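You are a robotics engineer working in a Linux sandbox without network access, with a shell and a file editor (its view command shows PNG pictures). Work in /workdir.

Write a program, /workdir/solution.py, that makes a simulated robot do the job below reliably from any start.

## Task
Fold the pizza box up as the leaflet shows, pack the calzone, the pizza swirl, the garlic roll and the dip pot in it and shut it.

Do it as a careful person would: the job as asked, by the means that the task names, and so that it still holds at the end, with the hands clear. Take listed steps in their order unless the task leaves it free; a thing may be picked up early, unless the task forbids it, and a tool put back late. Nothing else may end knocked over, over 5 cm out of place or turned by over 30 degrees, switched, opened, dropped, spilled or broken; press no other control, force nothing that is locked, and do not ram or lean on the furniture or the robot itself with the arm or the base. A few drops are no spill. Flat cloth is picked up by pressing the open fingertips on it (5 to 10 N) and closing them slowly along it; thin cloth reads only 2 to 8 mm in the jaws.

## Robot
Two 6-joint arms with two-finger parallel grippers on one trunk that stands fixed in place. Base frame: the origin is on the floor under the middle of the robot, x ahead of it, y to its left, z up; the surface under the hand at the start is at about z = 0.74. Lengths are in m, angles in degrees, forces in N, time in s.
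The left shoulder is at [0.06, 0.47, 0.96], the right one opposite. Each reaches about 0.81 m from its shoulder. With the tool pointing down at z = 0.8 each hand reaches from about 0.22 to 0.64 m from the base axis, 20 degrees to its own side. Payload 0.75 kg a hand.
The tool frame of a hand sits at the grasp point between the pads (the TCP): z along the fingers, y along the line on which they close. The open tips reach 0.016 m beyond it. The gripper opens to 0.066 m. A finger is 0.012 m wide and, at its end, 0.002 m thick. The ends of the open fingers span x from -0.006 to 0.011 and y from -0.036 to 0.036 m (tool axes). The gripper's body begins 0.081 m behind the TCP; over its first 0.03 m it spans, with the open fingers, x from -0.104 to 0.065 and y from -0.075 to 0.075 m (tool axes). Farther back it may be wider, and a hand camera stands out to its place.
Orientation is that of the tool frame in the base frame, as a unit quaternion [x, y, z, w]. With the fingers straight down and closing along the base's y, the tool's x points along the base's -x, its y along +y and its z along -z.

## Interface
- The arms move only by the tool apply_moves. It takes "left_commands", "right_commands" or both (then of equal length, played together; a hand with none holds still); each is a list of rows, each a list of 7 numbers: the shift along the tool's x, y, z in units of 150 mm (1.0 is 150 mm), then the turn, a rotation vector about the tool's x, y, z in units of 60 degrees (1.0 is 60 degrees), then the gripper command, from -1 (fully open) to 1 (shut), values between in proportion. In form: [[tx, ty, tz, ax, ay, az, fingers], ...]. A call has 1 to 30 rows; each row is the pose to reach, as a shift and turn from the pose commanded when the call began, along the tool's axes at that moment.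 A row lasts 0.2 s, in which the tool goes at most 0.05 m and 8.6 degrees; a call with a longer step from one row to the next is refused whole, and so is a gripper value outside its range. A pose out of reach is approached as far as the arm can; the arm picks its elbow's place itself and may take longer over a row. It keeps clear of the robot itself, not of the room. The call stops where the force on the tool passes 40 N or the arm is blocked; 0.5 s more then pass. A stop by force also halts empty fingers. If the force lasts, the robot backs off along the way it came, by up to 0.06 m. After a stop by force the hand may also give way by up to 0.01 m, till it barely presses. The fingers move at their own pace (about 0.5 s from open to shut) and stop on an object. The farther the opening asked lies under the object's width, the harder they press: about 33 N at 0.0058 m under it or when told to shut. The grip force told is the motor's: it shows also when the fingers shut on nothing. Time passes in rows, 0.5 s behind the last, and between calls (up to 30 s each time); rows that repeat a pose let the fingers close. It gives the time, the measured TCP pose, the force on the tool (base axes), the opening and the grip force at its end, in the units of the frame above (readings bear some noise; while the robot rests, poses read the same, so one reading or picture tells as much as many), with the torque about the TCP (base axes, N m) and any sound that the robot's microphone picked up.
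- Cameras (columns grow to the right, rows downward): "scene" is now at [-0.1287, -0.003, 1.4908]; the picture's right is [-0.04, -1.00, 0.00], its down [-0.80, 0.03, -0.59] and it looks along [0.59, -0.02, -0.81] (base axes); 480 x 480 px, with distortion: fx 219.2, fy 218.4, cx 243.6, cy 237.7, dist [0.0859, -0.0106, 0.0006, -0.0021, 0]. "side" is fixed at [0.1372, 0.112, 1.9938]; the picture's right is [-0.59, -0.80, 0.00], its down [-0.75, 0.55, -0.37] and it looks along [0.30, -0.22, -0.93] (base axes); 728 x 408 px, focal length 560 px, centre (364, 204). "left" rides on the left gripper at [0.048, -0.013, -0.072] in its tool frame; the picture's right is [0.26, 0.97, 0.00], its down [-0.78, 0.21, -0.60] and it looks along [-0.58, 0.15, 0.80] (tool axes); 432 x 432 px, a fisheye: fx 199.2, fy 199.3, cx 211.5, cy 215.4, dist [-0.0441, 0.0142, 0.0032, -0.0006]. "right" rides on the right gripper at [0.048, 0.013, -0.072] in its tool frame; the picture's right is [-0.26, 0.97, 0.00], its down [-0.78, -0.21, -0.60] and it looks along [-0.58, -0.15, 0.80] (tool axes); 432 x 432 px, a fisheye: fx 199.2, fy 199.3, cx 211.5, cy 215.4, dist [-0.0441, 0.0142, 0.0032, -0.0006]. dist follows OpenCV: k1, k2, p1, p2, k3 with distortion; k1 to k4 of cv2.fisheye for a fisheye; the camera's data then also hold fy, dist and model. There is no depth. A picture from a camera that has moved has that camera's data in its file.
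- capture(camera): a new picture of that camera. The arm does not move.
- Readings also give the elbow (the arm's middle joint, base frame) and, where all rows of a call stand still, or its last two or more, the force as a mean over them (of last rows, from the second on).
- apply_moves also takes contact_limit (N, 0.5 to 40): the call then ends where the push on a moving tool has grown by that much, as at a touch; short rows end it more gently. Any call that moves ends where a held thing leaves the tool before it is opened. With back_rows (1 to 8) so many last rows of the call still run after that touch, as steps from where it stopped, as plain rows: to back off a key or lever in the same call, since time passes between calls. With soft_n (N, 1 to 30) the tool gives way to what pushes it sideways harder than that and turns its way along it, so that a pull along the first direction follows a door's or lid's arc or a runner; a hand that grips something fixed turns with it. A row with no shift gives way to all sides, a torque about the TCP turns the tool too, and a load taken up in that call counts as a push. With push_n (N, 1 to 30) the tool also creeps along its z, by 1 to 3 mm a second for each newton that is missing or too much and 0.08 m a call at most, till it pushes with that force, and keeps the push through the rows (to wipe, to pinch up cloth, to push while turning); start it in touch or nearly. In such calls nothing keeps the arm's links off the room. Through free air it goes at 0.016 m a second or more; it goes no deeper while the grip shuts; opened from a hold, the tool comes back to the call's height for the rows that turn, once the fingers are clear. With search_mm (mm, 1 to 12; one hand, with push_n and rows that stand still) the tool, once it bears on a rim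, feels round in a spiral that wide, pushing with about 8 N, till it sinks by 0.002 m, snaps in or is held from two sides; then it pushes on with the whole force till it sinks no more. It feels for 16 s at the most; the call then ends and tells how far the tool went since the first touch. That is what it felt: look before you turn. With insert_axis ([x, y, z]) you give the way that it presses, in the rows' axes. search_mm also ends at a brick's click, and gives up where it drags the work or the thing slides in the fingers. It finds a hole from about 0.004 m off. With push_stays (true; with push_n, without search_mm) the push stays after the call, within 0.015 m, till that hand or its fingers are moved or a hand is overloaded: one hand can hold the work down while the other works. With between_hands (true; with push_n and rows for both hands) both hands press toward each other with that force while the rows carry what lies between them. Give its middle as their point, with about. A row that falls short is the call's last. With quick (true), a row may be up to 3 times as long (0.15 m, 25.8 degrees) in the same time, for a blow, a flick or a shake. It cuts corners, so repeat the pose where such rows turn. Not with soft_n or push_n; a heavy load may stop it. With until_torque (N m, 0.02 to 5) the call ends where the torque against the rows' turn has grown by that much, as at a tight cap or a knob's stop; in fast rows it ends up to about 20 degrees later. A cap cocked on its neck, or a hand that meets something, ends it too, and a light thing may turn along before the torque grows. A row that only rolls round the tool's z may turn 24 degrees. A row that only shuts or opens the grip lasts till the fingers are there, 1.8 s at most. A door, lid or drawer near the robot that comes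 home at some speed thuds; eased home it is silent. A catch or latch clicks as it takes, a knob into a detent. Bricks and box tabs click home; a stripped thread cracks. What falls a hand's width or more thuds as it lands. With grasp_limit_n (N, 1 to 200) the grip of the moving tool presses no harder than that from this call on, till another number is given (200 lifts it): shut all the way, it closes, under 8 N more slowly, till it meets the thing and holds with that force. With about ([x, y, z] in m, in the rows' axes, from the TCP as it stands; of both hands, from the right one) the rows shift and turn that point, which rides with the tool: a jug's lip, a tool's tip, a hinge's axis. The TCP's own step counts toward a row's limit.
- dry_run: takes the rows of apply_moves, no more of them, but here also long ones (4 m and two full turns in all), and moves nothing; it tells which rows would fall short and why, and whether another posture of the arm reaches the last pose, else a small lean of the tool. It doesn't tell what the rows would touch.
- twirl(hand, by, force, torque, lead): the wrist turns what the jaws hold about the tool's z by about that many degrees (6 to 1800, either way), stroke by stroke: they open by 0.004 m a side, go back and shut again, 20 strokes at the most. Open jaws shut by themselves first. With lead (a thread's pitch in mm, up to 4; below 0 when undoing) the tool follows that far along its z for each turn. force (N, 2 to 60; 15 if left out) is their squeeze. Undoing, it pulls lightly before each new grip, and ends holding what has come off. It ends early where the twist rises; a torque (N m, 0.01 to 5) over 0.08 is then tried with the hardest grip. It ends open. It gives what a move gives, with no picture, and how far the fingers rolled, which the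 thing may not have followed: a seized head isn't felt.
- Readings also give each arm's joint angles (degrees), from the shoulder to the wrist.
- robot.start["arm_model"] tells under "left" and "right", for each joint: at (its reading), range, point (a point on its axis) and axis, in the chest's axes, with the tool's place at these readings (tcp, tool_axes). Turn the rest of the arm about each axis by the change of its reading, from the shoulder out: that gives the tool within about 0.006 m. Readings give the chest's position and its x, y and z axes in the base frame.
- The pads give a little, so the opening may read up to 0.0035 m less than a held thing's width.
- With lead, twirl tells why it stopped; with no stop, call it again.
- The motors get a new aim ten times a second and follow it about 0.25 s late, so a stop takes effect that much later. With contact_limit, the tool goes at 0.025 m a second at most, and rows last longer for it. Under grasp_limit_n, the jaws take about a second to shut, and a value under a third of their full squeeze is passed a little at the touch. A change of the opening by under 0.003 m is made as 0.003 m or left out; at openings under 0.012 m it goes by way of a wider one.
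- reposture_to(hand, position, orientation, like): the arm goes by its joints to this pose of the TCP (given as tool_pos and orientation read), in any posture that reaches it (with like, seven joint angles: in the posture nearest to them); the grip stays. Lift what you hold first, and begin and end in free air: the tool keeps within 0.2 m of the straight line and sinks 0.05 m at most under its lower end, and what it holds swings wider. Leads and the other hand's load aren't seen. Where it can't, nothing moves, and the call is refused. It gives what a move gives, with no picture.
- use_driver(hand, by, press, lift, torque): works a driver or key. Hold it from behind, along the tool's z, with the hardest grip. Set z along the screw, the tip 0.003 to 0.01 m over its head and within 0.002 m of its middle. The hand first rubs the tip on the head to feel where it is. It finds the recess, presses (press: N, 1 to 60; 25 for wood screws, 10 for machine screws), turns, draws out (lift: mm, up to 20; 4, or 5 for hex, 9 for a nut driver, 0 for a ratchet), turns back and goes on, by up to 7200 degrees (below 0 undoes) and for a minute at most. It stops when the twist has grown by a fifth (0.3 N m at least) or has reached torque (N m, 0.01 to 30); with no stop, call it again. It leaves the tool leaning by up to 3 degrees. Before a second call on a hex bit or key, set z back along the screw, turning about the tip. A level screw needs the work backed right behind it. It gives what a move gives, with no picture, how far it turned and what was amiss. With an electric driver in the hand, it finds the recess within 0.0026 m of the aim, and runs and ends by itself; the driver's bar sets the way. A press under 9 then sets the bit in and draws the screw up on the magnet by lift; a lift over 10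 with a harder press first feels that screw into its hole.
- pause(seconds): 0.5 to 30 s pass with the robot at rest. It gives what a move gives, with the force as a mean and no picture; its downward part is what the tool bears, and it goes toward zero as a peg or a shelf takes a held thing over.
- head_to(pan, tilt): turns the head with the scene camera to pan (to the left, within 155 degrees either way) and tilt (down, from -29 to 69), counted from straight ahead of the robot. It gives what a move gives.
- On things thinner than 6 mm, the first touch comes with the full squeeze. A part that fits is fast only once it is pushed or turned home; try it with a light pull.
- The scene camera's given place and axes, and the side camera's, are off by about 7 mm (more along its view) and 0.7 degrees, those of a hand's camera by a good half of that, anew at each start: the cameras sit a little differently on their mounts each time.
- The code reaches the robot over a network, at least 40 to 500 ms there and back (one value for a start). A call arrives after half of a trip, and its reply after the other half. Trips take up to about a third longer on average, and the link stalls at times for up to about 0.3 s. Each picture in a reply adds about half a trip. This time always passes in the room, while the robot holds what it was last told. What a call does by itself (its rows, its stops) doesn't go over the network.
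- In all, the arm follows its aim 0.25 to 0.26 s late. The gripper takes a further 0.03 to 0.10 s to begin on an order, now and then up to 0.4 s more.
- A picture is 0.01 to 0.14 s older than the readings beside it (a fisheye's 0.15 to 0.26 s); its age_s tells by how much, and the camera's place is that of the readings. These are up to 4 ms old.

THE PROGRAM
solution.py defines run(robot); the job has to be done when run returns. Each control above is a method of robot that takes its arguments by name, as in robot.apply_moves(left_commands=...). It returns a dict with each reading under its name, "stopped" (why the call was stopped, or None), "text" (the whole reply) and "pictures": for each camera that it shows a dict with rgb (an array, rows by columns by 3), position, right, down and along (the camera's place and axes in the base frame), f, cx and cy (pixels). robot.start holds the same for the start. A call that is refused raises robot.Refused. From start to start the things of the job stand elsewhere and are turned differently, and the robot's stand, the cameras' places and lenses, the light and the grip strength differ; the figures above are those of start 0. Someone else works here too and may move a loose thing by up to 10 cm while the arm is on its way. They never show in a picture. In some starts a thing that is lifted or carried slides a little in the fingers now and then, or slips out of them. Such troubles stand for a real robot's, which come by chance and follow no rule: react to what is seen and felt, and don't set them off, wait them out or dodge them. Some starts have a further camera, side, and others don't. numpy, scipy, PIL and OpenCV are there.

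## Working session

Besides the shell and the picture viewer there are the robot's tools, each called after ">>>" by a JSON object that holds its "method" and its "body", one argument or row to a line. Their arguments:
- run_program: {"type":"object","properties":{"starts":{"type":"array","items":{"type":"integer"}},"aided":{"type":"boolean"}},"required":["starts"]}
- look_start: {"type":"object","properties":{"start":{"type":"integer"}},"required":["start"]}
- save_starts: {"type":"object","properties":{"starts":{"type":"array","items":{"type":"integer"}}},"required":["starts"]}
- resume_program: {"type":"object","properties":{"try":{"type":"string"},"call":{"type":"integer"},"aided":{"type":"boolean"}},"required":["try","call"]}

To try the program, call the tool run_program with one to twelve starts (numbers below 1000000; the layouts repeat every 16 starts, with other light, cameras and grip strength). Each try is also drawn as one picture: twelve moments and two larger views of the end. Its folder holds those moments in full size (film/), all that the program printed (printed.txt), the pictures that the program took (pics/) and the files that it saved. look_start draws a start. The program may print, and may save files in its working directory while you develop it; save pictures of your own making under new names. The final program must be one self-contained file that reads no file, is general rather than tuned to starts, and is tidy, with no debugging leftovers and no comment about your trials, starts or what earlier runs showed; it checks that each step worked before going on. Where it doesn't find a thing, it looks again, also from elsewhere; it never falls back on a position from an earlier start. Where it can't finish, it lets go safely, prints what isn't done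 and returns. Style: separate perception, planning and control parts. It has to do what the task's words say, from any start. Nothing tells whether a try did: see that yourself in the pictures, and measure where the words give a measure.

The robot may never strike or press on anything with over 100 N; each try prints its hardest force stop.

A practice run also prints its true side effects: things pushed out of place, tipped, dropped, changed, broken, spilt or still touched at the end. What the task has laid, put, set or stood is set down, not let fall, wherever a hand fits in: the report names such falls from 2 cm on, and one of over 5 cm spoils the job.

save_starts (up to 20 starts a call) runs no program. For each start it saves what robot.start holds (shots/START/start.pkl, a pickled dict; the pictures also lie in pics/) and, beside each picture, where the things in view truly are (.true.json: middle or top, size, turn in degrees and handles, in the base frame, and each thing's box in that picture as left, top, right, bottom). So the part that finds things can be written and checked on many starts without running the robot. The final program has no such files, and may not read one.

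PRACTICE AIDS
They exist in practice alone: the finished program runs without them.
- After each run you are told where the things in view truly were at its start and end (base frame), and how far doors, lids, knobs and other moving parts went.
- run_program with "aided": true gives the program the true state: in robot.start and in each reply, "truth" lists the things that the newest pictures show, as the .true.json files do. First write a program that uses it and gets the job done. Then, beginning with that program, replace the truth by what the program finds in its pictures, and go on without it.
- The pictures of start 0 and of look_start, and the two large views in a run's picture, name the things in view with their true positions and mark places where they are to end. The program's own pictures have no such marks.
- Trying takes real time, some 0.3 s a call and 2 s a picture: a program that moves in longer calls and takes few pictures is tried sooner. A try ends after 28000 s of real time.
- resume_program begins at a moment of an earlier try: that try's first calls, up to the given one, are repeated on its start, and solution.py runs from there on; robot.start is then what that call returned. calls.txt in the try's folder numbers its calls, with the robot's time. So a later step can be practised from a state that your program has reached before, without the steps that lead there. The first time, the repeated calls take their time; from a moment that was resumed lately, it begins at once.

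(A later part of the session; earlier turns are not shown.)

```bash
cd /workdir; cat src/vision.py src/calib.py
```

```text
from box import *

# ---------------------------------------------------------------------------
# Perception: pictures, and the box's edges in them
# ---------------------------------------------------------------------------


def stated_frame(picture):
    axes = Rotation.from_matrix(np.array([picture[key] for key in ("right", "down", "along")]).T).as_matrix()
    return Frame(axes, 1000 * np.array(picture["position"]))


def nudge(values):
    """A small correction from three shifts and three turns."""
    return Frame(turn(values[3:6]), values[:3])


class View:
    """A picture and its camera's frame: x to the right, y down, z along the line of sight."""

    def __init__(self, picture, frame):
        self.picture, self.frame = picture, frame
        self.rgb = np.asarray(picture["rgb"], np.float32)
        grey = self.rgb.mean(2)
        dark = cv2.morphologyEx(np.uint8(grey < 0.38 * np.percentile(grey, 92)), cv2.MORPH_OPEN, np.ones((5, 5)))
        self.usable = 1.0 - cv2.dilate(dark, np.ones((7, 7)))
        self.shade = np.log(self.rgb @ np.float32([0, 0.35, 0.65]) + 20)
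        self.slopes = {}

    def project(self, points, frame=None):
        frame, lens = frame or self.frame, self.picture
        x, y, z = np.moveaxis((points - frame.p) @ frame.R, -1, 0)
        k = list(lens.get("dist", [])) + [0] * 5
        if lens.get("model") == "fisheye":
            radius = np.hypot(x, y) + 1e-9
            angle = np.minimum(np.arctan2(radius, z), 1.7)
            a2 = angle * angle
            scale = angle * (1 + a2 * (k[0] + a2 * (k[1] + a2 * (k[2] + a2 * k[3])))) / radius
            x, y = x * scale, y * scale
        else:
            x, y = x / np.maximum(z, 1), y / np.maximum(z, 1)
            r2 = np.minimum(x * x + y * y, 4)
            scale = 1 + r2 * (k[0] + r2 * (k[1] + r2 * k[4]))
            x, y = (x * scale + 2 * k[2] * x * y + k[3] * (r2 + 2 * x * x),
                    y * scale + 2 * k[3] * x * y + k[2] * (r2 + 2 * y * y))
        return np.stack([lens["f"] * x + lens["cx"], lens.get("fy", lens["f"]) * y + lens["cy"]], -1)

    @staticmethod
    def at(image, pixels):
        """The image's values at a two-dimensional array of pixels; zero outside it."""
        return cv2.remap(image.astype(np.float32, copy=False), pixels.astype(np.float32), None, cv2.INTER_LINEAR)

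    def darkening(self, pixels, normals, blur):
        """How fast the picture darkens along the normals, and how fast it changes across them."""
        if blur not in self.slopes:
            smooth = cv2.GaussianBlur(self.shade, (0, 0), blur)
            self.slopes[blur] = np.dstack([g * self.usable * blur for g in np.gradient(smooth)[::-1]])
        slope = self.at(self.slopes[blur], pixels)
        return (-slope[..., 0] * normals[..., 0] - slope[..., 1] * normals[..., 1],
                np.abs(slope[..., 0] * normals[..., 1] - slope[..., 1] * normals[..., 0]))

    def from_above(self, xs, ys, height=0.0):
        """A level plane as seen in this picture, x along the rows: colours, and where they can be used."""
        pixels = self.project(np.stack(np.meshgrid(xs, ys, [TABLE + height], indexing="ij"), -1)[:, :, 0])
        return self.at(self.rgb, pixels), self.at(self.usable, pixels) > 0.99


def inside(outline, points):
    """Which of the points lie within a polygon."""
    a = np.asarray(outline, float)
    b = np.roll(a, -1, 0)
    x, y = points[..., :1], points[..., 1:2]
    crossing = a[:, 0] + (y - a[:, 1]) * (b[:, 0] - a[:, 0]) / (b[:, 1] - a[:, 1] + 1e-12)
    return (((a[:, 1] > y) != (b[:, 1] > y)) & (x < crossing)).sum(-1) % 2 == 1


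def outline_samples(spacing=5.0):
    """Points round every panel of the blank, with their panel, outward direction and crease, if on one."""
    samples = []
    for name, panel in PANELS.items():
        joined = {other: other for other in PANELS if PANELS[other].parent == name}
        joined |= {panel.parent: name} if panel.parent else {}
        corners = np.array(panel.outline, float)
        for a, b in zip(corners, np.roll(corners, -1, 0)):
            count = int(norm(b - a) / spacing)
            for point in np.linspace(a, b, 2 * count + 1)[1::2]:
                out = unit([b[1] - a[1], a[0] - b[0]])
                out = -out if inside(corners, point + 0.5 * out) else out
                crease = [c for other, c in joined.items() if inside(PANELS[other].outline, point + 0.5 * out)]
                samples.append((name, [*point, 0], [*out, 0], crease[0] if crease else ""))
    return [np.array(column) for column in zip(*samples)]


class Edges:
    """The box's edges that a camera can see, each on that face of its panel which is turned to the camera."""

    PANEL, POINT, OUT, CREASE = outline_samples()

    def __init__(self, box, view, panels=PANELS):
        frames, eye = box.placements(), view.frame.p
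        folded = [""] + [name for name, angle in box.angles.items() if angle > 50]
        chosen = np.isin(self.PANEL, list(panels)) & np.isin(self.CREASE, folded)
        self.panel, self.flat, out = self.PANEL[chosen], self.POINT[chosen], self.OUT[chosen]
        self.cut = self.CREASE[chosen] == ""
        for name in panels:
            inner, mine = frames[name].inverse()(eye)[2] > CARD / 2, self.panel == name
            self.flat[mine, 2] = CARD if inner else 0
            self.flat[mine & ~self.cut] += out[mine & ~self.cut] * (-CARD / 2 if inner else CARD / 4)
        points = self.points(box)
        pixels = view.project(points)
        along = view.project(self.points(box, np.cross(out, Z))) - pixels
        normals = along[:, ::-1] * [1, -1] / (np.linalg.norm(along, axis=1, keepdims=True) + 1e-9)
        outward = view.project(self.points(box, out)) - pixels
        self.normals = normals * np.where((normals * outward).sum(1, keepdims=True) < 0, -1, 1)
        self.scale = np.linalg.norm(along, axis=1)
        seen = self.scale > 0.08
        for name, frame in frames.items():
            start, ends = frame.inverse()(eye) - Z * CARD / 2, frame.inverse()(points) - Z * CARD / 2
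            behind = np.flatnonzero((start[2] * ends[:, 2] < 0) & (self.panel != name))
            share = start[2] / (start[2] - ends[behind, 2:])
            seen[behind] &= ~inside(PANELS[name].outline, start + share * (ends[behind] - start))
        self.keep(seen)

    def keep(self, chosen):
        for key in ("panel", "flat", "cut", "normals", "scale"):
            setattr(self, key, getattr(self, key)[chosen])
        return self

    def points(self, box, offset=0.0):
        frames, flat = box.placements(), self.flat + offset
        points = np.empty_like(flat)
        for name in set(self.panel):
            points[self.panel == name] = frames[name](flat[self.panel == name])
        return points

    def evidence(self, view, pixels, blur, spin=0.0):
        """From 0 to 1, how well the picture shows each edge at these pixels (one row per guess)."""
        along, across = view.darkening(pixels, self.normals @ turn(Z * spin)[:2, :2], blur)
        strength = np.maximum(np.where(self.cut, along, 0.7 * np.abs(along)) - across, 0)
        return strength / (strength + 0.03)

    def match(self, view, pixels, reach):
        """Where each edge is found within `reach` pixels, and whether it is found at all."""
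        offsets = np.arange(-reach - 0.5, reach + 0.6, 0.5)
        rows = pixels[None] + offsets[:, None, None] * self.normals
        along, across = view.darkening(rows, self.normals, 0.8)
        strength = np.where(self.cut, along, np.abs(along))
        peaks = (strength[1:-1] >= strength[:-2]) & (strength[1:-1] > strength[2:]) & (strength > across)[1:-1]
        merit = peaks * np.minimum(strength[1:-1], 0.08) * np.exp(-(offsets[1:-1, None] / reach) ** 2)
        best, column = 1 + merit.argmax(0), np.arange(len(pixels))
        before, peak, after = (strength[best + i, column] for i in (-1, 0, 1))
        shift = offsets[best] + 0.25 * (before - after) / np.minimum(before - 2 * peak + after, -1e-9)
        found = (merit.max(0) > 0) & (peak > 0.012)
        return pixels + np.where(found, shift, 0)[:, None] * self.normals, found


def solve(residuals, start, spread, rounds=4, centre=None, softness=0.6):
    """Robust Gauss-Newton on pixel residuals, with a prior of the given spread about `centre`."""
    values, spread = np.array(start, float), np.asarray(spread, float)
    centre = np.array(start if centre is None else centre, float)
    for _ in range(rounds):
        errors = residuals(values)
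        J = np.stack([(residuals(values + step) - errors) * 1e3 for step in np.diag(spread) * 1e-3], 1)
        change = np.zeros(len(values))
        for _ in range(6):
            weights = 1 / (1 + ((errors + J @ change) / softness) ** 2)
            change = -np.linalg.solve(J.T @ (J * weights[:, None]) + np.eye(len(values)),
                                      J.T @ (weights * errors) + (values - centre) / spread)
        values = values + change * spread
    return values


def search_place(box, views, reach, spin, step):
    """The box moved to where its edges fit best, within `reach` millimetres and `spin` degrees."""
    grid = np.arange(-reach, reach + step / 2, step)
    shifts = np.stack(np.meshgrid(grid, grid, [0]), -1).reshape(-1, 1, 3)
    turns = np.linspace(-spin, spin, 1 + 2 * math.ceil(spin / step * 2.5))
    scores, pivot = np.zeros((len(turns), len(shifts))), None
    for view in views:
        edges = Edges(box, view)
        if len(edges.panel):
            edges.keep(slice(None, None, 1 + len(edges.panel) // 220))
            points, blur = edges.points(box), max(1.0, round(0.7 * step * np.median(edges.scale)))
            pivot = points.mean(0) if pivot is None else pivot
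            for i, angle in enumerate(turns):
                pixels = view.project(Frame.about(pivot, Z * angle)(points) + shifts)
                scores[i] += edges.evidence(view, pixels, blur, angle).sum(1)
    if pivot is None:
        return box
    i, j = np.unravel_index(scores.argmax(), scores.shape)
    return replace(box, frame=(Frame.about(pivot, Z * turns[i]) @ box.frame).shifted(shifts[j, 0]))


def refine(box, views, creases=(), reaches=(4, 2.5, 1.5)):
    """The box with its place and the named creases fitted to the edges nearby."""
    def changed(values):
        angles = {name: box.angles[name] + value for name, value in zip(creases, values[3:])}
        return Box(box.frame @ Frame(turn(Z * values[2]), [*values[:2], 0]), {**box.angles, **angles})

    def residuals(values):
        guess = changed(values)
        return np.concatenate([((view.project(edges.points(guess)) - found) * edges.normals).sum(1)
                               for view, edges, found in matches])

    values = np.zeros(3 + len(creases))
    for reach in reaches:
        matches = [(view, *matched(changed(values), view, reach)) for view in views]
        values = solve(residuals, values, [10, 10, 3] + [4] * len(creases), 2, 0 * values, reach / 3)
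    return changed(values)


def matched(box, view, reach):
    """The box's edges that are found in a view, and the pixels where they are."""
    edges = Edges(box, view)
    if not len(edges.panel):
        return edges, np.zeros((0, 2))
    pixels, found = edges.match(view, view.project(edges.points(box)), reach)
    return edges.keep(found), pixels[found]


def support(box, views, panels=PANELS):
    """How many points of these panels' cut edges are in sight, and the share of them that the pictures confirm."""
    hits = [np.zeros(0, bool)]
    for view in views:
        edges = Edges(box, view, panels)
        if edges.cut.any():
            pixels = view.project(edges.keep(edges.cut).points(box))
            hits.append(edges.match(view, pixels, 1.5)[1][view.at(view.usable, pixels[None])[0] > 0.99])
    hits = np.concatenate(hits)
    return len(hits), hits.sum() / max(len(hits), 1)


def find_blank(view):
    """The flat blank, wherever it lies in front of the robot."""
    guesses = [search_place(Box(Frame(turn(Z * yaw), [380, -170, TABLE])), [view], 220, 15, 10) for yaw in (-30, 0, 30)]
    fits = [refine(search_place(guess, [view], 12, 4, 3), [view], reaches=(2.5, 1.5)) for guess in guesses]
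    return max(fits, key=lambda box: np.prod(support(box, [view])))
from vision import *

# ---------------------------------------------------------------------------
# Perception: calibration of the arms and the cameras on the flat blank
# ---------------------------------------------------------------------------


@dataclass
class Shot:
    """A hand camera's picture, with the joint readings and the camera's stated place in the tool frame."""

    picture: dict
    kin: Kinematics
    joints: np.ndarray
    seat: Frame

    def frame(self, zero, mount):
        return self.kin.forward(self.joints + zero) @ self.seat @ mount


def resect(view, box, spread, reaches=(5, 3, 2, 1.5)):
    """Move a view's camera to where the box's edges fit its picture."""
    stated, values = view.frame, np.zeros(6)
    for reach in reaches:
        edges, found = matched(box, view, reach)
        points = edges.points(box)
        values = solve(lambda v: ((view.project(points, stated @ nudge(v)) - found) * edges.normals).sum(1),
                       values, spread, 2, 0 * values, reach / 3)
        view.frame = stated @ nudge(values)


def align_with_blank(view, blank):
    """Put a roughly placed camera where it must be relative to the blank; tells how well the edges then fit."""
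    best, stated = (0.0, view.frame), view.frame
    for lift in (0, 15, -15):
        view.frame = stated.shifted(Z * lift)
        apparent = search_place(search_place(blank, [view], 54, 9, 6), [view], 6, 2, 2)
        view.frame = blank.frame @ apparent.frame.inverse() @ view.frame
        resect(view, blank, [15] * 3 + [4] * 3, (8, 6, 4, 3, 2, 1.5))
        count, share = support(blank, [view])
        best = max(best, (share * (count > 120), view.frame), key=lambda fit: fit[0])
        if best[0] > 0.85:
            break
    view.frame = best[1]
    return best[0]


def calibrate(shots, blank):
    """Joint zeros and camera mount of each arm, the blank's place and the share of pictures that agree.

    `shots` holds a list of shots for each arm.
    """
    every = [(12 * i + 3, shot) for i, arm_shots in enumerate(shots) for shot in arm_shots]
    views = [View(shot.picture, shot.frame(np.zeros(6), Frame())) for _, shot in every]
    aligned = [align_with_blank(view, blank) > 0.6 for view in views]
    spread = [30, 30, 3] + ([2, 1.2, 1.2, 4, 2, 5] + [6] * 3 + [0.5] * 3) * len(shots)

    def place(values):
        return Box(blank.frame @ Frame(turn(Z * values[2]), [*values[:2], 0]))

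    def camera(values, first, shot):
        return shot.frame(values[first:first + 6], nudge(values[first + 6:first + 12]))

    def residuals(values):
        frame = place(values).frame
        return np.concatenate([((view.project(frame(edges.flat), camera(values, *key)) - found) * edges.normals).sum(1)[::3]
                               for key, view, edges, found in matches] + [[0]])

    values = np.zeros(len(spread))
    matches = [(key, view, *matched(blank, view, 1.5)) for key, view, good in zip(every, views, aligned) if good]
    for softness in (30, 5, 1.5):
        values = solve(residuals, values, spread, 2, 0 * values, softness)
    for reach in (3, 2):
        for key, view in zip(every, views):
            view.frame = camera(values, *key)
        matches = [(key, view, *matched(place(values), view, reach)) for key, view in zip(every, views)]
        values = solve(residuals, values, spread, 2, 0 * values, 1.0)
    agreeing = np.mean([support(place(values), [view])[1] > 0.55 for view in views])
    return [(part[:6], nudge(part[6:])) for part in values[3:].reshape(-1, 12)], place(values), agreeing
```

```bash
cd /workdir; cat src/room.py src/control.py
```

```text
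from calib import *

# ---------------------------------------------------------------------------
# Perception: the free part of the table
# ---------------------------------------------------------------------------

BOARD_TOP = 10.0
PLATFORM_EDGE, PLATFORM_TOP = 175.0, 92.0


@dataclass
class Line:
    """A line on the table; distances are positive on the side away from which `outward` points."""

    point: np.ndarray
    outward: np.ndarray

    def distance(self, points):
        return (self.point - points[..., :2]) @ self.outward


@dataclass
class Room:
    """The lines that bound the free part of the table, and the board's middle and long axis."""

    near: Line
    right: Line
    leaflet: Line
    board: Line
    board_frame: Frame

    def support(self, points):
        """How far points lie within the table's edges."""
        return np.minimum(self.near.distance(points), self.right.distance(points))

    def clearance(self, points):
        """How far points stay from the robot's platform, the leaflet, the food and what lies behind the board."""
        height, board = points[..., 2] - TABLE, self.board.distance(points)
        return np.minimum.reduce([np.maximum(points[..., 0] - PLATFORM_EDGE + 100 * (height < 15), height - PLATFORM_TOP),
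                                  np.maximum(self.leaflet.distance(points) + 0.28 * height, height - 275),
                                  np.maximum(board, height - 36),
                                  np.maximum(board + 140, height - 66)])


class TopView:
    """The table as seen from above, without the blank."""

    STEP = 3.0

    def __init__(self, view, blank):
        self.corner = np.array([150.0, -780.0])
        xs, ys = (start + self.STEP * np.arange(count) for start, count in zip(self.corner, (260, 420)))
        self.rgb, usable = view.from_above(xs, ys)
        flat = blank.frame.inverse()(np.stack(np.meshgrid(xs, ys, [TABLE], indexing="ij"), -1)[:, :, 0])
        covered = np.any([inside(panel.outline, flat) for panel in PANELS.values()], 0)
        self.white = np.median(self.rgb[covered & usable], 0)
        hidden = ~usable & (xs[:, None] > blank.frame.p[0]) & (ys > -480)
        self.free = 1.0 - cv2.dilate(np.uint8(covered | hidden), np.ones((5, 5)))
        self.slopes = np.gradient(cv2.GaussianBlur(np.log(self.rgb + 10), (0, 0), 1.0), axis=(0, 1))

    def first_line(self, start, heading, length, slides, spins, signs=(1, -1)):
        """The first straight edge of this length that is met from a point outward; sign 1 is one that brightens."""
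        steps, along = np.arange(40, 480, self.STEP), np.linspace(-length / 2, length / 2, 70)
        fits = []
        for spin in spins:
            outward, sideways = turn(Z * (heading + spin))[:2, :2].T
            across = np.max([np.tensordot(sign * outward, self.slopes, 1) for sign in signs], (0, 3))
            strength = np.maximum(across - np.abs(np.tensordot(sideways, self.slopes, 1)).mean(-1), 0) ** 2
            for slide in slides:
                middles = start + np.outer(steps, turn(Z * heading)[:2, 0]) + slide * turn(Z * heading)[:2, 1]
                pixels = ((middles[:, None] + np.outer(along, sideways) - self.corner) / self.STEP)[..., ::-1]
                weight = View.at(self.free, pixels)
                score = (View.at(strength / (strength + 0.012 ** 2), pixels) * weight).sum(1) / np.maximum(weight.sum(1), 25)
                fits += [(step, value, Line(middle, outward)) for step, value, middle in zip(steps, score, middles) if value > 0.55]
        if not fits:
            return Line(start + steps[-1] * turn(Z * heading)[:2, 0], turn(Z * heading)[:2, 0])
        nearest = min(line.distance(start) for _, _, line in fits)
        return max((fit for fit in fits if fit[2].distance(start) < nearest + 18), key=lambda fit: fit[1])[2]

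    def board(self, within):
        """The frame of the wooden board: x along it, away from the robot."""
        tint = np.log((self.rgb + 10) / (self.white + 10))
        wood = cv2.morphologyEx(np.uint8(tint[..., 0] - tint[..., 2] > 0.42), cv2.MORPH_OPEN, np.ones((3, 3)))
        count, labels = cv2.connectedComponents(wood)
        patches = [self.corner + self.STEP * np.argwhere(labels == label) for label in range(1, count)]
        patches = [patch[within(patch) > 0] for patch in patches]
        patch = max(patches, key=len, default=[])
        if len(patch) < 1200:
            raise Failure("the board with the food is not in sight")
        middle, size, angle = cv2.minAreaRect(np.float32(patch))
        yaw = (angle + 90 * (size[1] > size[0]) + 90) % 180 - 90
        return Frame(turn(Z * yaw), [*middle, TABLE + BOARD_TOP])


def survey(view, blank):
    top, middle = TopView(view, blank), blank.frame.p[:2]
    near = top.first_line(middle, 180, 800, [0], [-1.5, 0, 1.5])
    leaflet = top.first_line(middle, 0, 380, np.arange(-240, 241, 30), np.arange(-20, 21, 2), [1])
    right = top.first_line(near.point + [160, 0], -90, 280, [0], [-1.5, 0, 1.5])
    frame = top.board(lambda points: np.minimum(near.distance(points), right.distance(points)))
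    return Room(near, right, leaflet, Line(frame([0, -57.5, 0])[:2], frame.R[:2, 1]), frame)
from plans import *

# ---------------------------------------------------------------------------
# Control: the arms
# ---------------------------------------------------------------------------

JOINT_STIFFNESS = np.array([58, 345, 295, 13, 48, 10.0])
JOINT_FRICTION = np.array([0.25, 0.15, 0.37, 0.3, 0.22, 0.3])


class Arm:
    """One arm, in true coordinates.

    `zero` holds the calibrated errors of the joint readings. Commands lead the wanted joint angles
    by the friction lag of each joint and by the give that the wanted wrench causes.
    """

    def __init__(self, robot, name):
        self.robot, self.name, self.reply = robot, name, robot.start
        chest = Frame(np.array(robot.start["chest axes"]).T, 1000 * np.array(robot.start["chest position"]))
        self.kin = Kinematics(robot.start["arm_model"][name], Frame(p=chest.p))
        self.shoulder = self.kin.points[1]
        self.zero, self.mount = np.zeros(6), Frame()
        self.seat = self.reading.inverse() @ stated_frame(robot.start["pictures"][name])
        self.sag = np.array([0, -0.35, 0, 0, 0, 0])
        self.engaged, self.clicks = False, 0
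        self.restart(self.width)

    def restart(self, width):
        """Take the measured pose as the commanded one."""
        self.commanded = self.reading
        self.wanted = self.joints
        self.lead = np.zeros(6)
        self.aim = Aim(self.frame, width)

    def calibrate(self, zero, mount):
        self.zero, self.mount = zero, mount
        self.aim = replace(self.aim, frame=self.kin.forward(self.wanted + zero))

    def call(self, control, **arguments):
        self.reply = getattr(self.robot, control)(**arguments)
        self.clicks += str(self.reply.get("heard")).count("click")

    def sensed(self, key):
        return self.reply[f"{self.name}_{key}"]

    @property
    def reading(self):
        return Frame(Rotation.from_quat(self.sensed("orientation")).as_matrix(),
                     1000 * np.array(self.sensed("tool_pos")))

    @property
    def joints(self):
        return self.kin.inverse(self.reading, np.array(self.sensed("joint angles"))[Kinematics.JOINTS])[0]

    @property
    def frame(self):
        return self.kin.forward(self.joints + self.zero)

    @property
    def width(self):
        return 1000 * self.sensed("grip_width")

    @property
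    def force(self):
        return np.array(self.reply.get(f"{self.name}_mean force", self.sensed("ft_force")))

    @property
    def load(self):
        """For each joint, its load relative to the usual one; only the shoulder's varies much."""
        tool, points, _ = self.kin.chain(self.wanted)
        levers = np.hypot(*(np.array([points[2], points[4], tool.p]) - self.shoulder)[:, :2].T)
        return np.array([1, levers @ [0.75, 0.85, 0.4] / 610, 1, 1, 1, 1])

    @property
    def lag(self):
        """How far each joint stays behind its command when falling and when rising."""
        load = self.load
        return self.sag * load + np.outer([-1, 1], JOINT_FRICTION + [0, 0.48 * load[1], 0, 0, 0, 0])

    def tip(self, side=0):
        return self.frame(fingertip(side, self.width))

    def solve(self, path, q=None):
        """The aims and joint readings along a path, closer where a joint turns fast; None if the arm cannot follow."""
        q = (self.wanted if q is None else q) + self.zero
        aims, angles, ahead = [replace(self.aim, frame=self.kin.forward(q))], [], path[::-1]
        while ahead:
            following, reached = self.kin.inverse(ahead[-1].frame, q)
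            if reached and np.abs(following - q).max() < 20:
                q = following
                aims.append(ahead.pop())
                angles.append(q - self.zero)
                continue
            between = aims[-1].way_to(ahead[-1], 0.5, 0.15)
            if len(between) < 2:
                return None
            ahead.append(between[len(between) // 2 - 1])
        return aims[1:], angles

    def posture(self, frame):
        """The joint readings for a tool frame with the elbow up and the wrist bent down, or None."""
        away = frame(-WRIST * Z) - self.shoulder
        upper, forearm = np.degrees(link_slopes(away))
        q = np.array([atan2(away[1], away[0]) * self.kin.axes[0][2], 78.8 - upper, 11.2 + upper - forearm, 0, 0, 0])
        pitch = np.cross(self.kin.forward(q).R[:, 2], frame.R[:, 2])
        for joint, column, wanted in ((3, 1, pitch), (4, 2, frame.R[:, 2]), (5, 1, frame.R[:, 1])):
            tool, _, axes = self.kin.chain(q)
            q[joint] = atan2(np.cross(tool.R[:, column], wanted) @ axes[joint], tool.R[:, column] @ wanted)
        q, reached = self.kin.inverse(frame, q)
        return q - self.zero if reached else None

    def flight(self, aim, start):
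        """The aims and joint readings on a way joint by joint, no lower than its lower end; None if out of reach."""
        goal, first = self.posture(aim.frame), self.kin.forward(start + self.zero)
        if goal is None:
            return None
        shares = np.linspace(0, 1, 2 + int(max(np.abs(goal - start).max() / 7, norm(aim.frame.p - first.p) / 40)))[1:]
        angles = [start + (goal - start) * s for s in shares]
        for i, q in enumerate(angles):
            frame = self.kin.forward(q + self.zero)
            short = min(aim.frame.p[2], first.p[2]) - frame.p[2]
            if short > 5:
                angles[i] = self.kin.inverse(frame.shifted(Z * short), q + self.zero)[0] - self.zero
        return [Aim(self.kin.forward(q + self.zero), aim.width) for q in angles], angles

    def fly(self, aim):
        flight = self.flight(aim, self.wanted)
        if flight is None:
            raise Failure(f"the {self.name} arm cannot reach {np.round(aim.frame.p)}")
        self.play(*flight, 0)

    def move(self, *aims, step=25, swing=6, hold=1, **options):
        """Go through the aims on straight lines."""
        path = []
        for aim in aims:
            path += (path[-1] if path else self.aim).way_to(aim, step, swing)
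        way = self.solve(path)
        if way is None:
            raise Failure(f"the {self.name} arm cannot reach {np.round(aims[-1].frame.p)}")
        self.play(*way, hold, **options)

    def reach(self, *aims, **options):
        """Move to a point in free air and get there exactly."""
        self.move(*aims, **options)
        self.learn()
        self.settle()

    def grip(self, width, rows=4, **options):
        self.move(replace(self.aim, width=width), hold=rows, **options)

    def wait(self, seconds):
        self.call("pause", seconds=seconds)

    def play(self, path, angles, hold, **options):
        rows, self.travel = [], np.zeros(6)
        for aim, q in zip(path, angles):
            change, self.wanted = q - self.wanted, q
            self.travel = np.where(change * self.travel < 0, 0, self.travel) + change
            lag = np.where(change < 0, *self.lag)
            self.lead = self.lead + np.clip(np.abs(change) / 0.15, 0, 1) * (lag - self.lead)
            rows.append(self.row(aim))
        self.aim = path[-1]
        self.send(rows + rows[-1:] * hold, **options)

    def row(self, aim):
        give = np.degrees(self.kin.jacobian(self.wanted + self.zero)[1].T @ aim.wrench / JOINT_STIFFNESS)
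        return Aim(self.kin.forward(self.wanted + self.lead + give), aim.width)

    def send(self, rows, **options):
        """Play commands. A stop for a thing that left the fingers is passed over: holds are checked by the opening."""
        stops = 0
        while rows:
            steps = []
            for row in rows:
                steps += (steps[-1] if steps else Aim(self.commanded, row.width)).way_to(row, 48, 8.3)
            batch, rows, back = steps[:30], steps[30:], self.commanded.inverse()
            commands = [[*(back @ row.frame).p / 150, *turn_vector((back @ row.frame).R) / 60,
                         float(np.clip(1 - 2 * row.width / OPEN, -1, 1))] for row in batch]
            self.call("apply_moves", **{f"{self.name}_commands": commands}, **options)
            self.commanded, stop = batch[-1].frame, self.reply["stopped"] or ""
            slip = re.search(r"row (\d+).*held thing left", stop)
            if slip and stops < 4:
                self.commanded, rows, stops = self.reading, batch[min(int(slip[1]), len(batch)) - 1:] + rows, stops + 1
            elif stop or "out of reach" in self.reply["text"] and norm(self.reading.p - self.commanded.p) > 15:
                self.restart(batch[-1].width)
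                raise Failure(f"the {self.name} arm {stop or 'fell short'}")

    def learn(self):
        """Learn the joints' sag from a move through free air."""
        surprise = self.lead + self.wanted - self.joints - np.where(self.travel < 0, *self.lag)
        self.sag += 0.4 * surprise / self.load * ((np.abs(self.travel) > 0.3) & (np.abs(surprise) < 2))
        self.travel = np.zeros(6)

    def settle(self, tries=2, tolerance=0.8):
        """Nudge the joints that fell short."""
        for _ in range(tries):
            frame = self.frame
            if norm(frame.p - self.aim.frame.p) < tolerance and norm(turn_vector(frame.R @ self.aim.frame.R.T)) < 0.4:
                break
            short = self.wanted - self.joints
            lead = self.lead + short
            lead = np.where(short > 0, np.maximum(lead, self.lag[1]), np.minimum(lead, self.lag[0]))
            self.lead = self.lead + np.clip(np.abs(short) / 0.15, 0, 1) * (lead - self.lead)
            self.send([self.row(self.aim)] * 2)

    def rest(self):
        """Take the lead out of the command, so that the arm does not creep on while it stands."""
        self.lead = self.lag.mean(0)
        self.send([self.row(self.aim)])

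    def shoot(self):
        """A picture from the hand's camera, taken at rest."""
        self.wait(0.5)
        picture = self.robot.capture(camera=self.name)["pictures"][self.name]
        return Shot(picture, self.kin, self.kin.inverse(stated_frame(picture) @ self.seat.inverse(), self.joints)[0], self.seat)

    def view(self):
        shot = self.shoot()
        return View(shot.picture, shot.frame(self.zero, self.mount))
```

```bash
cd /workdir; cat src/plans.py
```

```text
from room import *

# ---------------------------------------------------------------------------
# Planning: the tool's poses in each manoeuvre
# ---------------------------------------------------------------------------

OPEN = 66.0
DOWN = np.diag([-1.0, 1.0, -1.0])
CREASE_MOMENT = 140.0
HAND = np.array([(x, y, z) for x in (-28, 28) for y in (-75, 75) for z in (-81, -125)]
                + [(-104, y, z) for y in (-22, 22) for z in (-81, -125)]
                + [(65, y, z) for y in (-20, 20) for z in (-60, -100)]
                + [(x, y, -225) for x in (-40, 40) for y in (-40, 40)], float)


def fingertip(side=0, width=0.0):
    """The end of a finger's inner face in the tool frame; side 0 is between the two."""
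    return np.array([2.5, side * width / 2, 16.0])


@dataclass
class Aim:
    """A tool frame, a jaw opening, and the wrench to exert there (about the TCP, N and N m)."""

    frame: Frame
    width: float
    wrench: np.ndarray = field(default_factory=lambda: np.zeros(6))

    @staticmethod
    def tip_at(point, R, width, side=0, force=(0, 0, 0)):
        return Aim(Frame(R, point - R @ fingertip(side, width)), width).pushing(force, point)

    def pushing(self, force, point=None):
        lever = self.frame.R @ fingertip() if point is None else point - self.frame.p
        return replace(self, wrench=self.wrench + np.r_[force, np.cross(lever / 1000, force)])

    def shifted(self, shift):
        return Aim(self.frame.shifted(shift), self.width)

    def backed(self, distance):
        return self.shifted(-distance * self.frame.R[:, 2])

    def opened(self, width):
        return Aim(self.frame, width)

    def hull(self):
        fingers = [(2.5, side * (self.width / 2 + out), z) for side in (-1, 1) for out, z in ((2, 16), (30, -45))]
        return self.frame(np.r_[fingers, HAND])

    def way_to(self, other, step, swing):
        shift, vector = other.frame.p - self.frame.p, turn_vector(other.frame.R @ self.frame.R.T)
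        count = max(1, math.ceil(norm(shift) / step), math.ceil(norm(vector) / swing))
        return [Aim(Frame(turn(vector * s) @ self.frame.R, self.frame.p + shift * s),
                    self.width + (other.width - self.width) * s,
                    self.wrench + (other.wrench - self.wrench) * s)
                for s in np.arange(1, count + 1) / count]


def pointing(z, y):
    """Tool axes with the fingers along z, closing along y."""
    z = unit(z)
    y = unit(y - z * (y @ z))
    return np.c_[np.cross(y, z), y, z]


def leaning(box, tilt, roll=0.0):
    """The tool leaning towards the box's front; unrolled, it closes across the box with its camera below."""
    return box.frame.R @ turn(-X * tilt) @ pointing(-Z, X) @ turn(Z * roll)


class Manoeuvre:
    """The poses of one piece of work on a box; `option` is one of the ways in which it can be done."""

    OPTIONS = (0,)

    def __init__(self, box, option, name=None):
        self.box, self.option, self.name = box, option, name

    def poses(self):
        """The aims that the left and the right arm pass through."""
        return [], []

    def footing(self):
        """Points that need the table under them."""
        return []

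    def states(self):
        """The shapes that the box takes on the table."""
        return [self.box]


class Slide(Manoeuvre):
    """Both open fingertips of the right hand on the base, to drag the blank."""

    def aim(self, press=0.0):
        return Aim.tip_at(self.box.frame([0, -10, CARD]), leaning(self.box, 0, 180), OPEN, force=-Z * press)

    def hover(self):
        return self.aim().shifted(Z * 100)

    def poses(self):
        return [], [self.aim()]


class Straddle(Manoeuvre):
    """The right hand astride a crease, slanted along it: the inner finger on the parent panel's side."""

    OPTIONS = (0, 10, -10, 20, -20)

    def __init__(self, box, option, name, along=0.0):
        super().__init__(box, option, name)
        self.crease, self.length = box.crease(name) @ Frame(p=Y * along), PANELS[name].length
        self.outer = 1 if name.startswith("near") else -1

    def orientation(self, lean):
        return self.crease.R @ turn(-Y * lean) @ turn(-X * self.option) @ pointing(-Z, self.outer * X)

    def standing(self, inside, lean, width, height=0.0, press=0.0, push=0.0, share=0.0):
        """The inner fingertip on the parent panel; the outer one pushes inward and bears a share of the press."""
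        point = self.crease([-inside, 0, CARD / 2 + height])
        aim = Aim.tip_at(point, self.orientation(lean), width, -self.outer, -Z * press * (1 - share))
        return aim.pushing(-push * self.crease.R[:, 0] - Z * press * share, aim.frame(fingertip(self.outer, width)))

    def on_flap(self, angle, radius, lean, width, side, press=0.0):
        """One fingertip on its face of the flap (side 1 is the outer one)."""
        point = self.crease(turn(-Y * angle) @ [radius, 0, -side * CARD / 2])
        return Aim.tip_at(point, self.orientation(lean), width, side * self.outer, -Z * press)

    def gripping(self, angle, depth, lean=None, press=0.0):
        """The flap between the jaws; where the tool leans less than the flap, the jaws part just enough."""
        lean = angle - 90 if lean is None else lean
        gap = (depth + 5) * sin(angle - 90 - lean)
        aim = self.on_flap(angle, self.length - depth, lean, CARD + gap, 1, press)
        return aim if gap > 1 else replace(aim, width=0)

    def hover(self):
        return self.standing(18, 0, OPEN, 100)

    def poses(self):
        return [], [self.gripping(90, 20)]


class Handle(Straddle):
    """The grip that steadies the box while its front is folded: on the near side, leaning away from the left hand."""

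    OPTIONS = (20,)

    def __init__(self, box, option=20, name="near side"):
        super().__init__(box, option, name, 58)

    def held(self, lift=0.0):
        return self.gripping(90, 20).shifted(Z * lift)


class Lever(Straddle):
    """Prising a flap off the table."""

    def poses(self):
        return [], [self.hover(), self.standing(18, 0, OPEN), self.standing(18, 16, 60), self.standing(18, 33, 50)]

    def footing(self):
        return [self.crease([-18, 0, 0]), self.crease([self.length + 2, 0, 0])]


class Overfold(Straddle):
    """Folding a flap far enough past upright for it to spring back to upright."""

    DEPTH, GOAL = 14.0, 146.0

    def way(self):
        return [self.gripping(angle, self.DEPTH, min(angle - 90, 50), 15 * ((angle - 85) / (self.GOAL - 85)) ** 2)
                for angle in np.linspace(90, self.GOAL, 12)]

    def poses(self):
        return [], [self.hover(), self.gripping(80, self.DEPTH)] + self.way()[1::2]

    def footing(self):
        return [self.crease([10, 0, 0])]


class Ear(Manoeuvre):
    """The upright right hand on both faces of an ear, while the left one holds the blank down."""

    def __init__(self, box, option, name):
        super().__init__(box, option, name)
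        crease = box.crease(name)
        self.up = np.sign(crease.R[2, 1])
        self.hinge, self.out = crease([0, self.up * 8.5, 0]), unit(crease.R[:, 0] * [1, 1, 0])
        self.goal = 163.0 if "front" in name else 175.0
        self.anchor = box.frame([-72 if name == "far front ear" else 72, 185, CARD])

    def aim(self, angle, width, roll=0.0, press=0.0):
        along = turn(-Z * self.up * angle) @ self.out
        R = turn(-Z * self.up * roll) @ pointing(-Z, np.cross(along, Z))
        return Aim.tip_at(self.hinge + along * (PANELS[self.name].length - 17), R, width, force=-Z * press)

    def hold(self):
        return Aim.tip_at(self.anchor, leaning(self.box, 28), 0)

    def poses(self):
        return [self.hold()], [self.aim(angle, 0) for angle in (-40, 0, 45, 90, 135, self.goal)]

    def footing(self):
        return [self.anchor]


class Scoop(Manoeuvre):
    """The lower finger of the open left hand lifts the front, while the right hand tips the box to let it under."""

    ACROSS, LIFT = -57.0, 62.0

    def finger(self, point, tilt):
        R = leaning(self.box, tilt, -90)
        return Aim.tip_at(point, R, OPEN, int(np.sign(R[:, 1] @ self.box.frame.R[:, 1])))

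    def under(self, along, height):
        return self.finger(self.box.frame([self.ACROSS, along, height]), 42)

    def behind(self, wall, tilt=42):
        return self.finger(self.box.folded(front_wall=wall).placements()["front wall"]([self.ACROSS, 132.5, 0]), tilt)

    def extent(self):
        """How far the front reaches out."""
        at, back = self.box.placements(), self.box.frame.inverse()
        return max(back(at[name]([0, end, 0]))[1] for name, end in (("wall top", 148), ("inner wall", 201)))

    def way(self):
        """In front of the edge, under it, and on up towards the front wall."""
        edge = self.extent()
        return [self.under(edge + 21, 18), self.under(edge - 27, 16), self.under(edge - 41, min(34, edge - 128))]

    def hover(self):
        return self.under(190, 110)

    def poses(self):
        left = [self.hover(), *self.way(), self.behind(45), self.behind(90)]
        return left, [Handle(self.box).held(lift) for lift in (0, self.LIFT)]


class RollOver(Scoop):
    """One left fingertip behind the front wall and the other behind the inner wall, rolling both over the ears."""

    KEYS = [(45, 14, 30, 50, 0), (60, 14, 32, 52, 20), (75, 14, 32, 52, 50), (90, 16, 32, 50, 55), (90, 45, 32, 50, 50),
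            (90, 70, 32, 42), (90, 90, 33, 25), (90, 105, 34, 10), (90, 120, 35, 0), (90, 140, 37, 0)]

    def aim(self, wall, top, radius, tilt, width=None, share=1.0):
        """Without a given width, the jaws open just so far that the outer finger backs the front wall."""
        first = min(max(top / 2, top - 10), 90)
        at = self.box.folded(front_wall=wall, wall_top=first, inner_wall=top - first).placements()
        inner, hinge = at["inner wall"]([self.ACROSS, 151.3 + radius, 0]), at["front wall"]([self.ACROSS, 96.5, 0])
        R = leaning(self.box, tilt, -90)
        side = -int(np.sign(R[:, 1] @ self.box.frame.R[:, 1]))
        across, normal = -side * R[:, 1], at["front wall"].R[:, 2]
        push = at["inner wall"].R[:, 2] * CREASE_MOMENT / (radius + 3) * share
        if width is not None:
            return Aim.tip_at(inner, R, width, side, push)
        width = (hinge - inner) @ normal / (across @ normal)
        lever = norm(inner + across * width - hinge) if tilt > 91 - wall else 46
        lack = CREASE_MOMENT * share - np.cross(inner - hinge, push) @ self.box.frame.R[:, 0]
        return Aim.tip_at(inner, R, width, side, push).pushing(normal * max(lack, 0) / lever,
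                                                               hinge + at["front wall"].R[:, 1] * lever)

    def entry(self):
        return self.aim(*self.KEYS[0]).shifted(self.box.frame.R @ [0, 38, 8])

    def hover(self):
        return self.under(150, 125)

    def poses(self):
        return [self.entry(), *[self.aim(*key) for key in self.KEYS[::2]], Seat(self.box, 0).around(10)], [Handle(self.box).held()]

    def states(self):
        return [self.box.folded(front_wall=min(self.box.angles["front wall"], 45))]


class Seat(Manoeuvre):
    """Squeezing the rolled wall until its tabs find their slots, and pressing them in from above."""

    def around(self, width, height=9.0):
        R = leaning(self.box, 0, -90)
        side = int(np.sign(R[:, 1] @ self.box.frame.R[:, 1]))
        return Aim.tip_at(self.box.frame([Scoop.ACROSS, 99, height]), R, width, side)

    def on_top(self):
        return Aim.tip_at(self.box.frame([-20, 90, 52.5]), leaning(self.box, 0, 180), 0)

    def hover(self):
        return self.around(OPEN, 130)

    def poses(self):
        return [], [self.around(10), self.on_top()]


class LidLift(Manoeuvre):
    """The right hand on the flap, creasing the back wall, the lid and the flap, while the left one holds the base."""

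    DEPTH = 18.0
    KEYS = [(0, 0, 70), (30, 8, 50), (60, 8, 25), (91, 8, 5), (91, 38, -15), (88, 22, 0), (60, 16, 45), (35, 5, 129), (46, 15, 76)]
    DWELL = (KEYS[4], KEYS[7])

    def aim(self, wall, lid, flap):
        return Straddle(self.box.folded(back_wall=wall, lid=lid), 0, "flap").gripping(flap, self.DEPTH)

    def hold(self):
        return Aim.tip_at(self.box.frame([-30, 20, CARD]), leaning(self.box, 38, -90), 0)

    def poses(self):
        return [self.hold()], [self.aim(*key) for key in self.KEYS]


class Closing(Manoeuvre):
    """The right hand pushes the lid over and then backs the box; the left one tucks the flap in."""

    TUCK = [(70, 80), (71, 92), (72, 102), (73, 112), (77, 112), (80, 110)]

    def hold(self):
        return Aim.tip_at(self.box.frame([-35, 93, 51.5]), leaning(self.box, 38, -90), 0)

    def hover(self):
        return self.hold().backed(90)

    def on_lid(self, wall, lid):
        point = self.box.folded(back_wall=wall, lid=lid).placements()["lid"]([20, -239, 0])
        return Aim.tip_at(point, self.box.frame.R @ turn(X * np.interp(wall, [40, 90], [65, 55])) @ DOWN, 0)

    def backstop(self, gap, rise=0.0):
        return Aim.tip_at(self.box.frame([-15, -98 - gap, 40 + rise]), self.box.frame.R @ turn(X * 50) @ DOWN, 0)

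    def corner(self, lid, flap, tilt=None, width=None):
        """One left fingertip on the lid and the other on the flap, or else with the given tilt and opening."""
        at = self.box.folded(back_wall=90, lid=lid, flap=flap).placements()
        upper = at["lid"]([-15, -295, 0])
        if tilt is None:
            span = (at["flap"]([-15, -350, 0]) - upper) @ self.box.frame.R
            tilt, width = atan2(-span[2], span[1]), norm(span)
        R = leaning(self.box, tilt, -90)
        return Aim.tip_at(upper, R, width, int(np.sign(-R[:, 1] @ self.box.frame.R[:, 1])))

    def poses(self):
        left = [self.hold(), self.corner(69, 74, 8, 62).shifted(Z * 40), self.corner(73, 112), self.corner(90, 90, 8, 62)]
        return left, [self.on_lid(*key) for key in ((42, 14), (65, 14), (90, 14), (90, 68))] + [self.backstop(1), self.backstop(30, 40)]


class Packing(Manoeuvre):
    """The left hand setting the food down; each slot has its place in the box, the tool's heading and its tilt."""

    SLOTS = {"calzone": (40, 26, 0, 20), "pizza swirl": (-38, 38, 10, 20),
             "garlic roll": (-38, -32, 15, 33), "dip pot": (32, -50, 15, 33)}

    def aim(self, food, height, width, tilt=None):
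        across, along, heading, most = self.SLOTS[food]
        R = turn(Z * heading) @ leaning(self.box, most if tilt is None else tilt)
        return Aim(Frame(R, self.box.frame([across, along, CARD + height])), width)

    def hover(self):
        return Aim.tip_at(self.box.frame([0, 70, 130]), leaning(self.box, 10), OPEN)

    def poses(self):
        return [self.aim(food, height, 56) for food in self.SLOTS for height in (18, 90)], []


class Picking:
    """The left hand round a piece of food, tilted as it will be in the box, or more if it lies far away."""

    def __init__(self, arm, food, place):
        self.place, self.height = place, 18.0
        away = place.p - arm.shoulder
        self.heading = atan2(away[1], away[0])
        if food == "calzone":
            self.heading += (atan2(place.R[1, 0], place.R[0, 0]) - self.heading + 90) % 180 - 90
        for self.tilt in range(Packing.SLOTS[food][3], 48, 2):
            if norm(self.aim().backed(WRIST).frame.p - arm.shoulder) < 575:
                break

    def aim(self):
        return Aim(Frame(turn(Z * self.heading) @ turn(-Y * self.tilt) @ DOWN, self.place.p + Z * self.height), OPEN)

    def hover(self):
        return self.aim().backed(70).shifted(Z * 20)


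# ---------------------------------------------------------------------------
# Planning: where on the table a manoeuvre is done
# ---------------------------------------------------------------------------


class Planner:
    """Rates places for the box, given as rows of x, y and yaw, by the least margin in millimetres that they leave."""

    AMPLE = 25.0

    def __init__(self, room, shoulders):
        self.room, self.shoulders = room, shoulders

    @staticmethod
    def carried(points, places, anchored=True):
        """Points of a box at the origin, for the box at each place."""
        points, angle = np.reshape(points, (-1, 3)), np.radians(places[:, 2:])
        x = np.cos(angle) * points[:, 0] - np.sin(angle) * points[:, 1] + places[:, :1] * anchored
        y = np.sin(angle) * points[:, 0] + np.cos(angle) * points[:, 1] + places[:, 1:2] * anchored
        return np.stack([x, y, np.broadcast_to(points[:, 2], x.shape)], -1)

    @staticmethod
    def reach(shoulder, wrists, fingers, jaws):
        """The margin to the stretched and the folded arm and to the wrist's limits; `jaws` is None if they may flip."""
        def dot(a, b):
            return (a * b).sum(-1)

        def angle(a, b, axis):
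            return np.abs(np.degrees(np.arctan2(dot(np.cross(a, b), axis), dot(a, b))))

        away = wrists - shoulder
        level, distance = np.hypot(away[..., 0], away[..., 1]), np.linalg.norm(away, axis=-1)
        slope = link_slopes(away)[1]
        forearm = away * [1, 1, 0] * (np.cos(slope) / level)[..., None] + Z * np.sin(slope)[..., None]
        bend, pitch = np.degrees(np.arccos(np.clip(dot(forearm, fingers), -1, 1))), np.cross(forearm, fingers)
        margins = [585 - distance, distance - 230, 3 * (bend - 7), 3 * (126 - bend), 150 - angle(np.cross(Z, away), pitch, forearm)]
        return np.minimum.reduce(margins + ([] if jaws is None else [2 * (170 - angle(pitch, jaws, fingers))]))

    def parts(self, manoeuvre, places):
        corners = [frame(np.c_[PANELS[name].outline, np.zeros(len(PANELS[name].outline))])
                   for box in manoeuvre.states() for name, frame in box.placements().items()]
        footing = manoeuvre.footing() + [manoeuvre.box.frame([x, y, 0]) for x in (-70, 70) for y in (-140, 70)]
        parts = [self.room.clearance(self.carried(np.vstack(corners), places)) + 5, self.room.support(self.carried(footing, places)) + 10]
        for shoulder, aims in zip(self.shoulders, manoeuvre.poses()):
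            if aims:
                parts.append(self.room.clearance(self.carried([aim.hull() for aim in aims], places)) + 5)
                fingers, jaws = (self.carried([aim.frame.R[:, i] for aim in aims], places, False) for i in (2, 1))
                wrists = self.carried([aim.backed(WRIST).frame.p for aim in aims], places)
                parts.append(self.reach(shoulder, wrists, fingers, None if isinstance(manoeuvre, Ear) else jaws))
        return np.array([part.min(1) for part in parts])

    def margins(self, kind, name, box, places):
        """For each option of a kind of manoeuvre, the margin at each place."""
        origin = replace(box, frame=Frame(p=Z * TABLE))
        return np.array([self.parts(kind(origin, option, name), places).min(0) for option in kind.OPTIONS])

    def rate(self, work, box, places):
        return np.min([self.margins(kind, name, box, places).max(0) for kind, name in work], 0)

    def manoeuvre(self, kind, name, box):
        """The manoeuvre for the box where it is, with the first option that leaves ample margin, or the best."""
        margins = self.margins(kind, name, box, box.place[None])[:, 0]
        return kind(box, kind.OPTIONS[np.minimum(margins, self.AMPLE).argmax()], name)

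    def best_place(self, work, box, may_turn=True):
        """The box at the best place for a list of manoeuvres, and the margin there."""
        yaws = np.arange(-36, 37, 6) if may_turn else [box.yaw]
        places = np.stack(np.meshgrid(np.arange(240, 501, 20), np.arange(-380, -39, 20), yaws), -1).reshape(-1, 3)
        for steps in ([7, 7, 2 * may_turn], None):
            margins = self.rate(work, box, places)
            merit = np.minimum(margins, 1.8 * self.AMPLE) - np.linalg.norm((places - box.place) * [1, 1, 3], axis=1) / 25
            best = merit.argmax()
            if steps:
                places = places[best] + steps * np.stack(np.meshgrid(*[np.arange(-2, 3)] * 3), -1).reshape(-1, 3)
        return box.at(places[best]), margins[best]

    def headroom(self, aims, box):
        """For each aim, how far the hand stays from the room and above the box."""
        hulls, frames = np.array([aim.hull() for aim in aims]), box.placements()
        rim = np.vstack([frames[name](Edges.POINT[Edges.PANEL == name][::3]) for name in PANELS])
        apart = hulls[:, :, None] - rim
        over = np.maximum(np.hypot(apart[..., 0], apart[..., 1]) - 35, apart[..., 2]).min(-1)
        return np.minimum(over, self.room.clearance(hulls)).min(-1)


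def calibration_poses(arm, blank, room, count=10):
    """Tool frames from which a hand's camera sees the blank, in postures as unlike each other as can be."""
    random, found = np.random.default_rng(1), []
    along, lean = ((-220, 60), (-30, 30)) if arm.name == "right" else ((-40, 100), (-50, 5))
    for _ in range(20000):
        target = blank.frame([random.uniform(-30, 30), random.uniform(*along), 0])
        R = turn(X * random.uniform(*lean)) @ turn(Y * random.uniform(-30, 25)) @ turn(Z * random.uniform(-150, 150)) @ DOWN
        sight = R @ arm.seat.R[:, 2]
        aim = Aim(Frame(R, target + sight / sight[2] * random.uniform(200, 260) - R @ arm.seat.p), OPEN)
        if (sight[2] < -0.6 and aim.hull()[:, 2].min() > TABLE + 105 and room.clearance(aim.hull()).min() > 60
                and 270 < norm(aim.backed(WRIST).frame.p - arm.shoulder) < 560):
            q = arm.posture(aim.frame)
            if q is not None and 18 < q[4] < 115 and abs(q[3]) < 90 and abs(q[5]) < 160:
                found.append((q, aim))
        if len(found) == 120:
            break
    if len(found) < count:
        raise Failure(f"the {arm.name} hand cannot look at the blank")
    postures, chosen = np.array([q for q, _ in found]) / [15, 15, 20, 25, 20, 60], [0]
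    while len(chosen) < count:
        chosen.append(int(np.linalg.norm(postures[:, None] - postures[chosen], axis=2).min(1).argmax()))
    return [found[i][1] for i in sorted(chosen, key=lambda i: postures[i, 5])]
```

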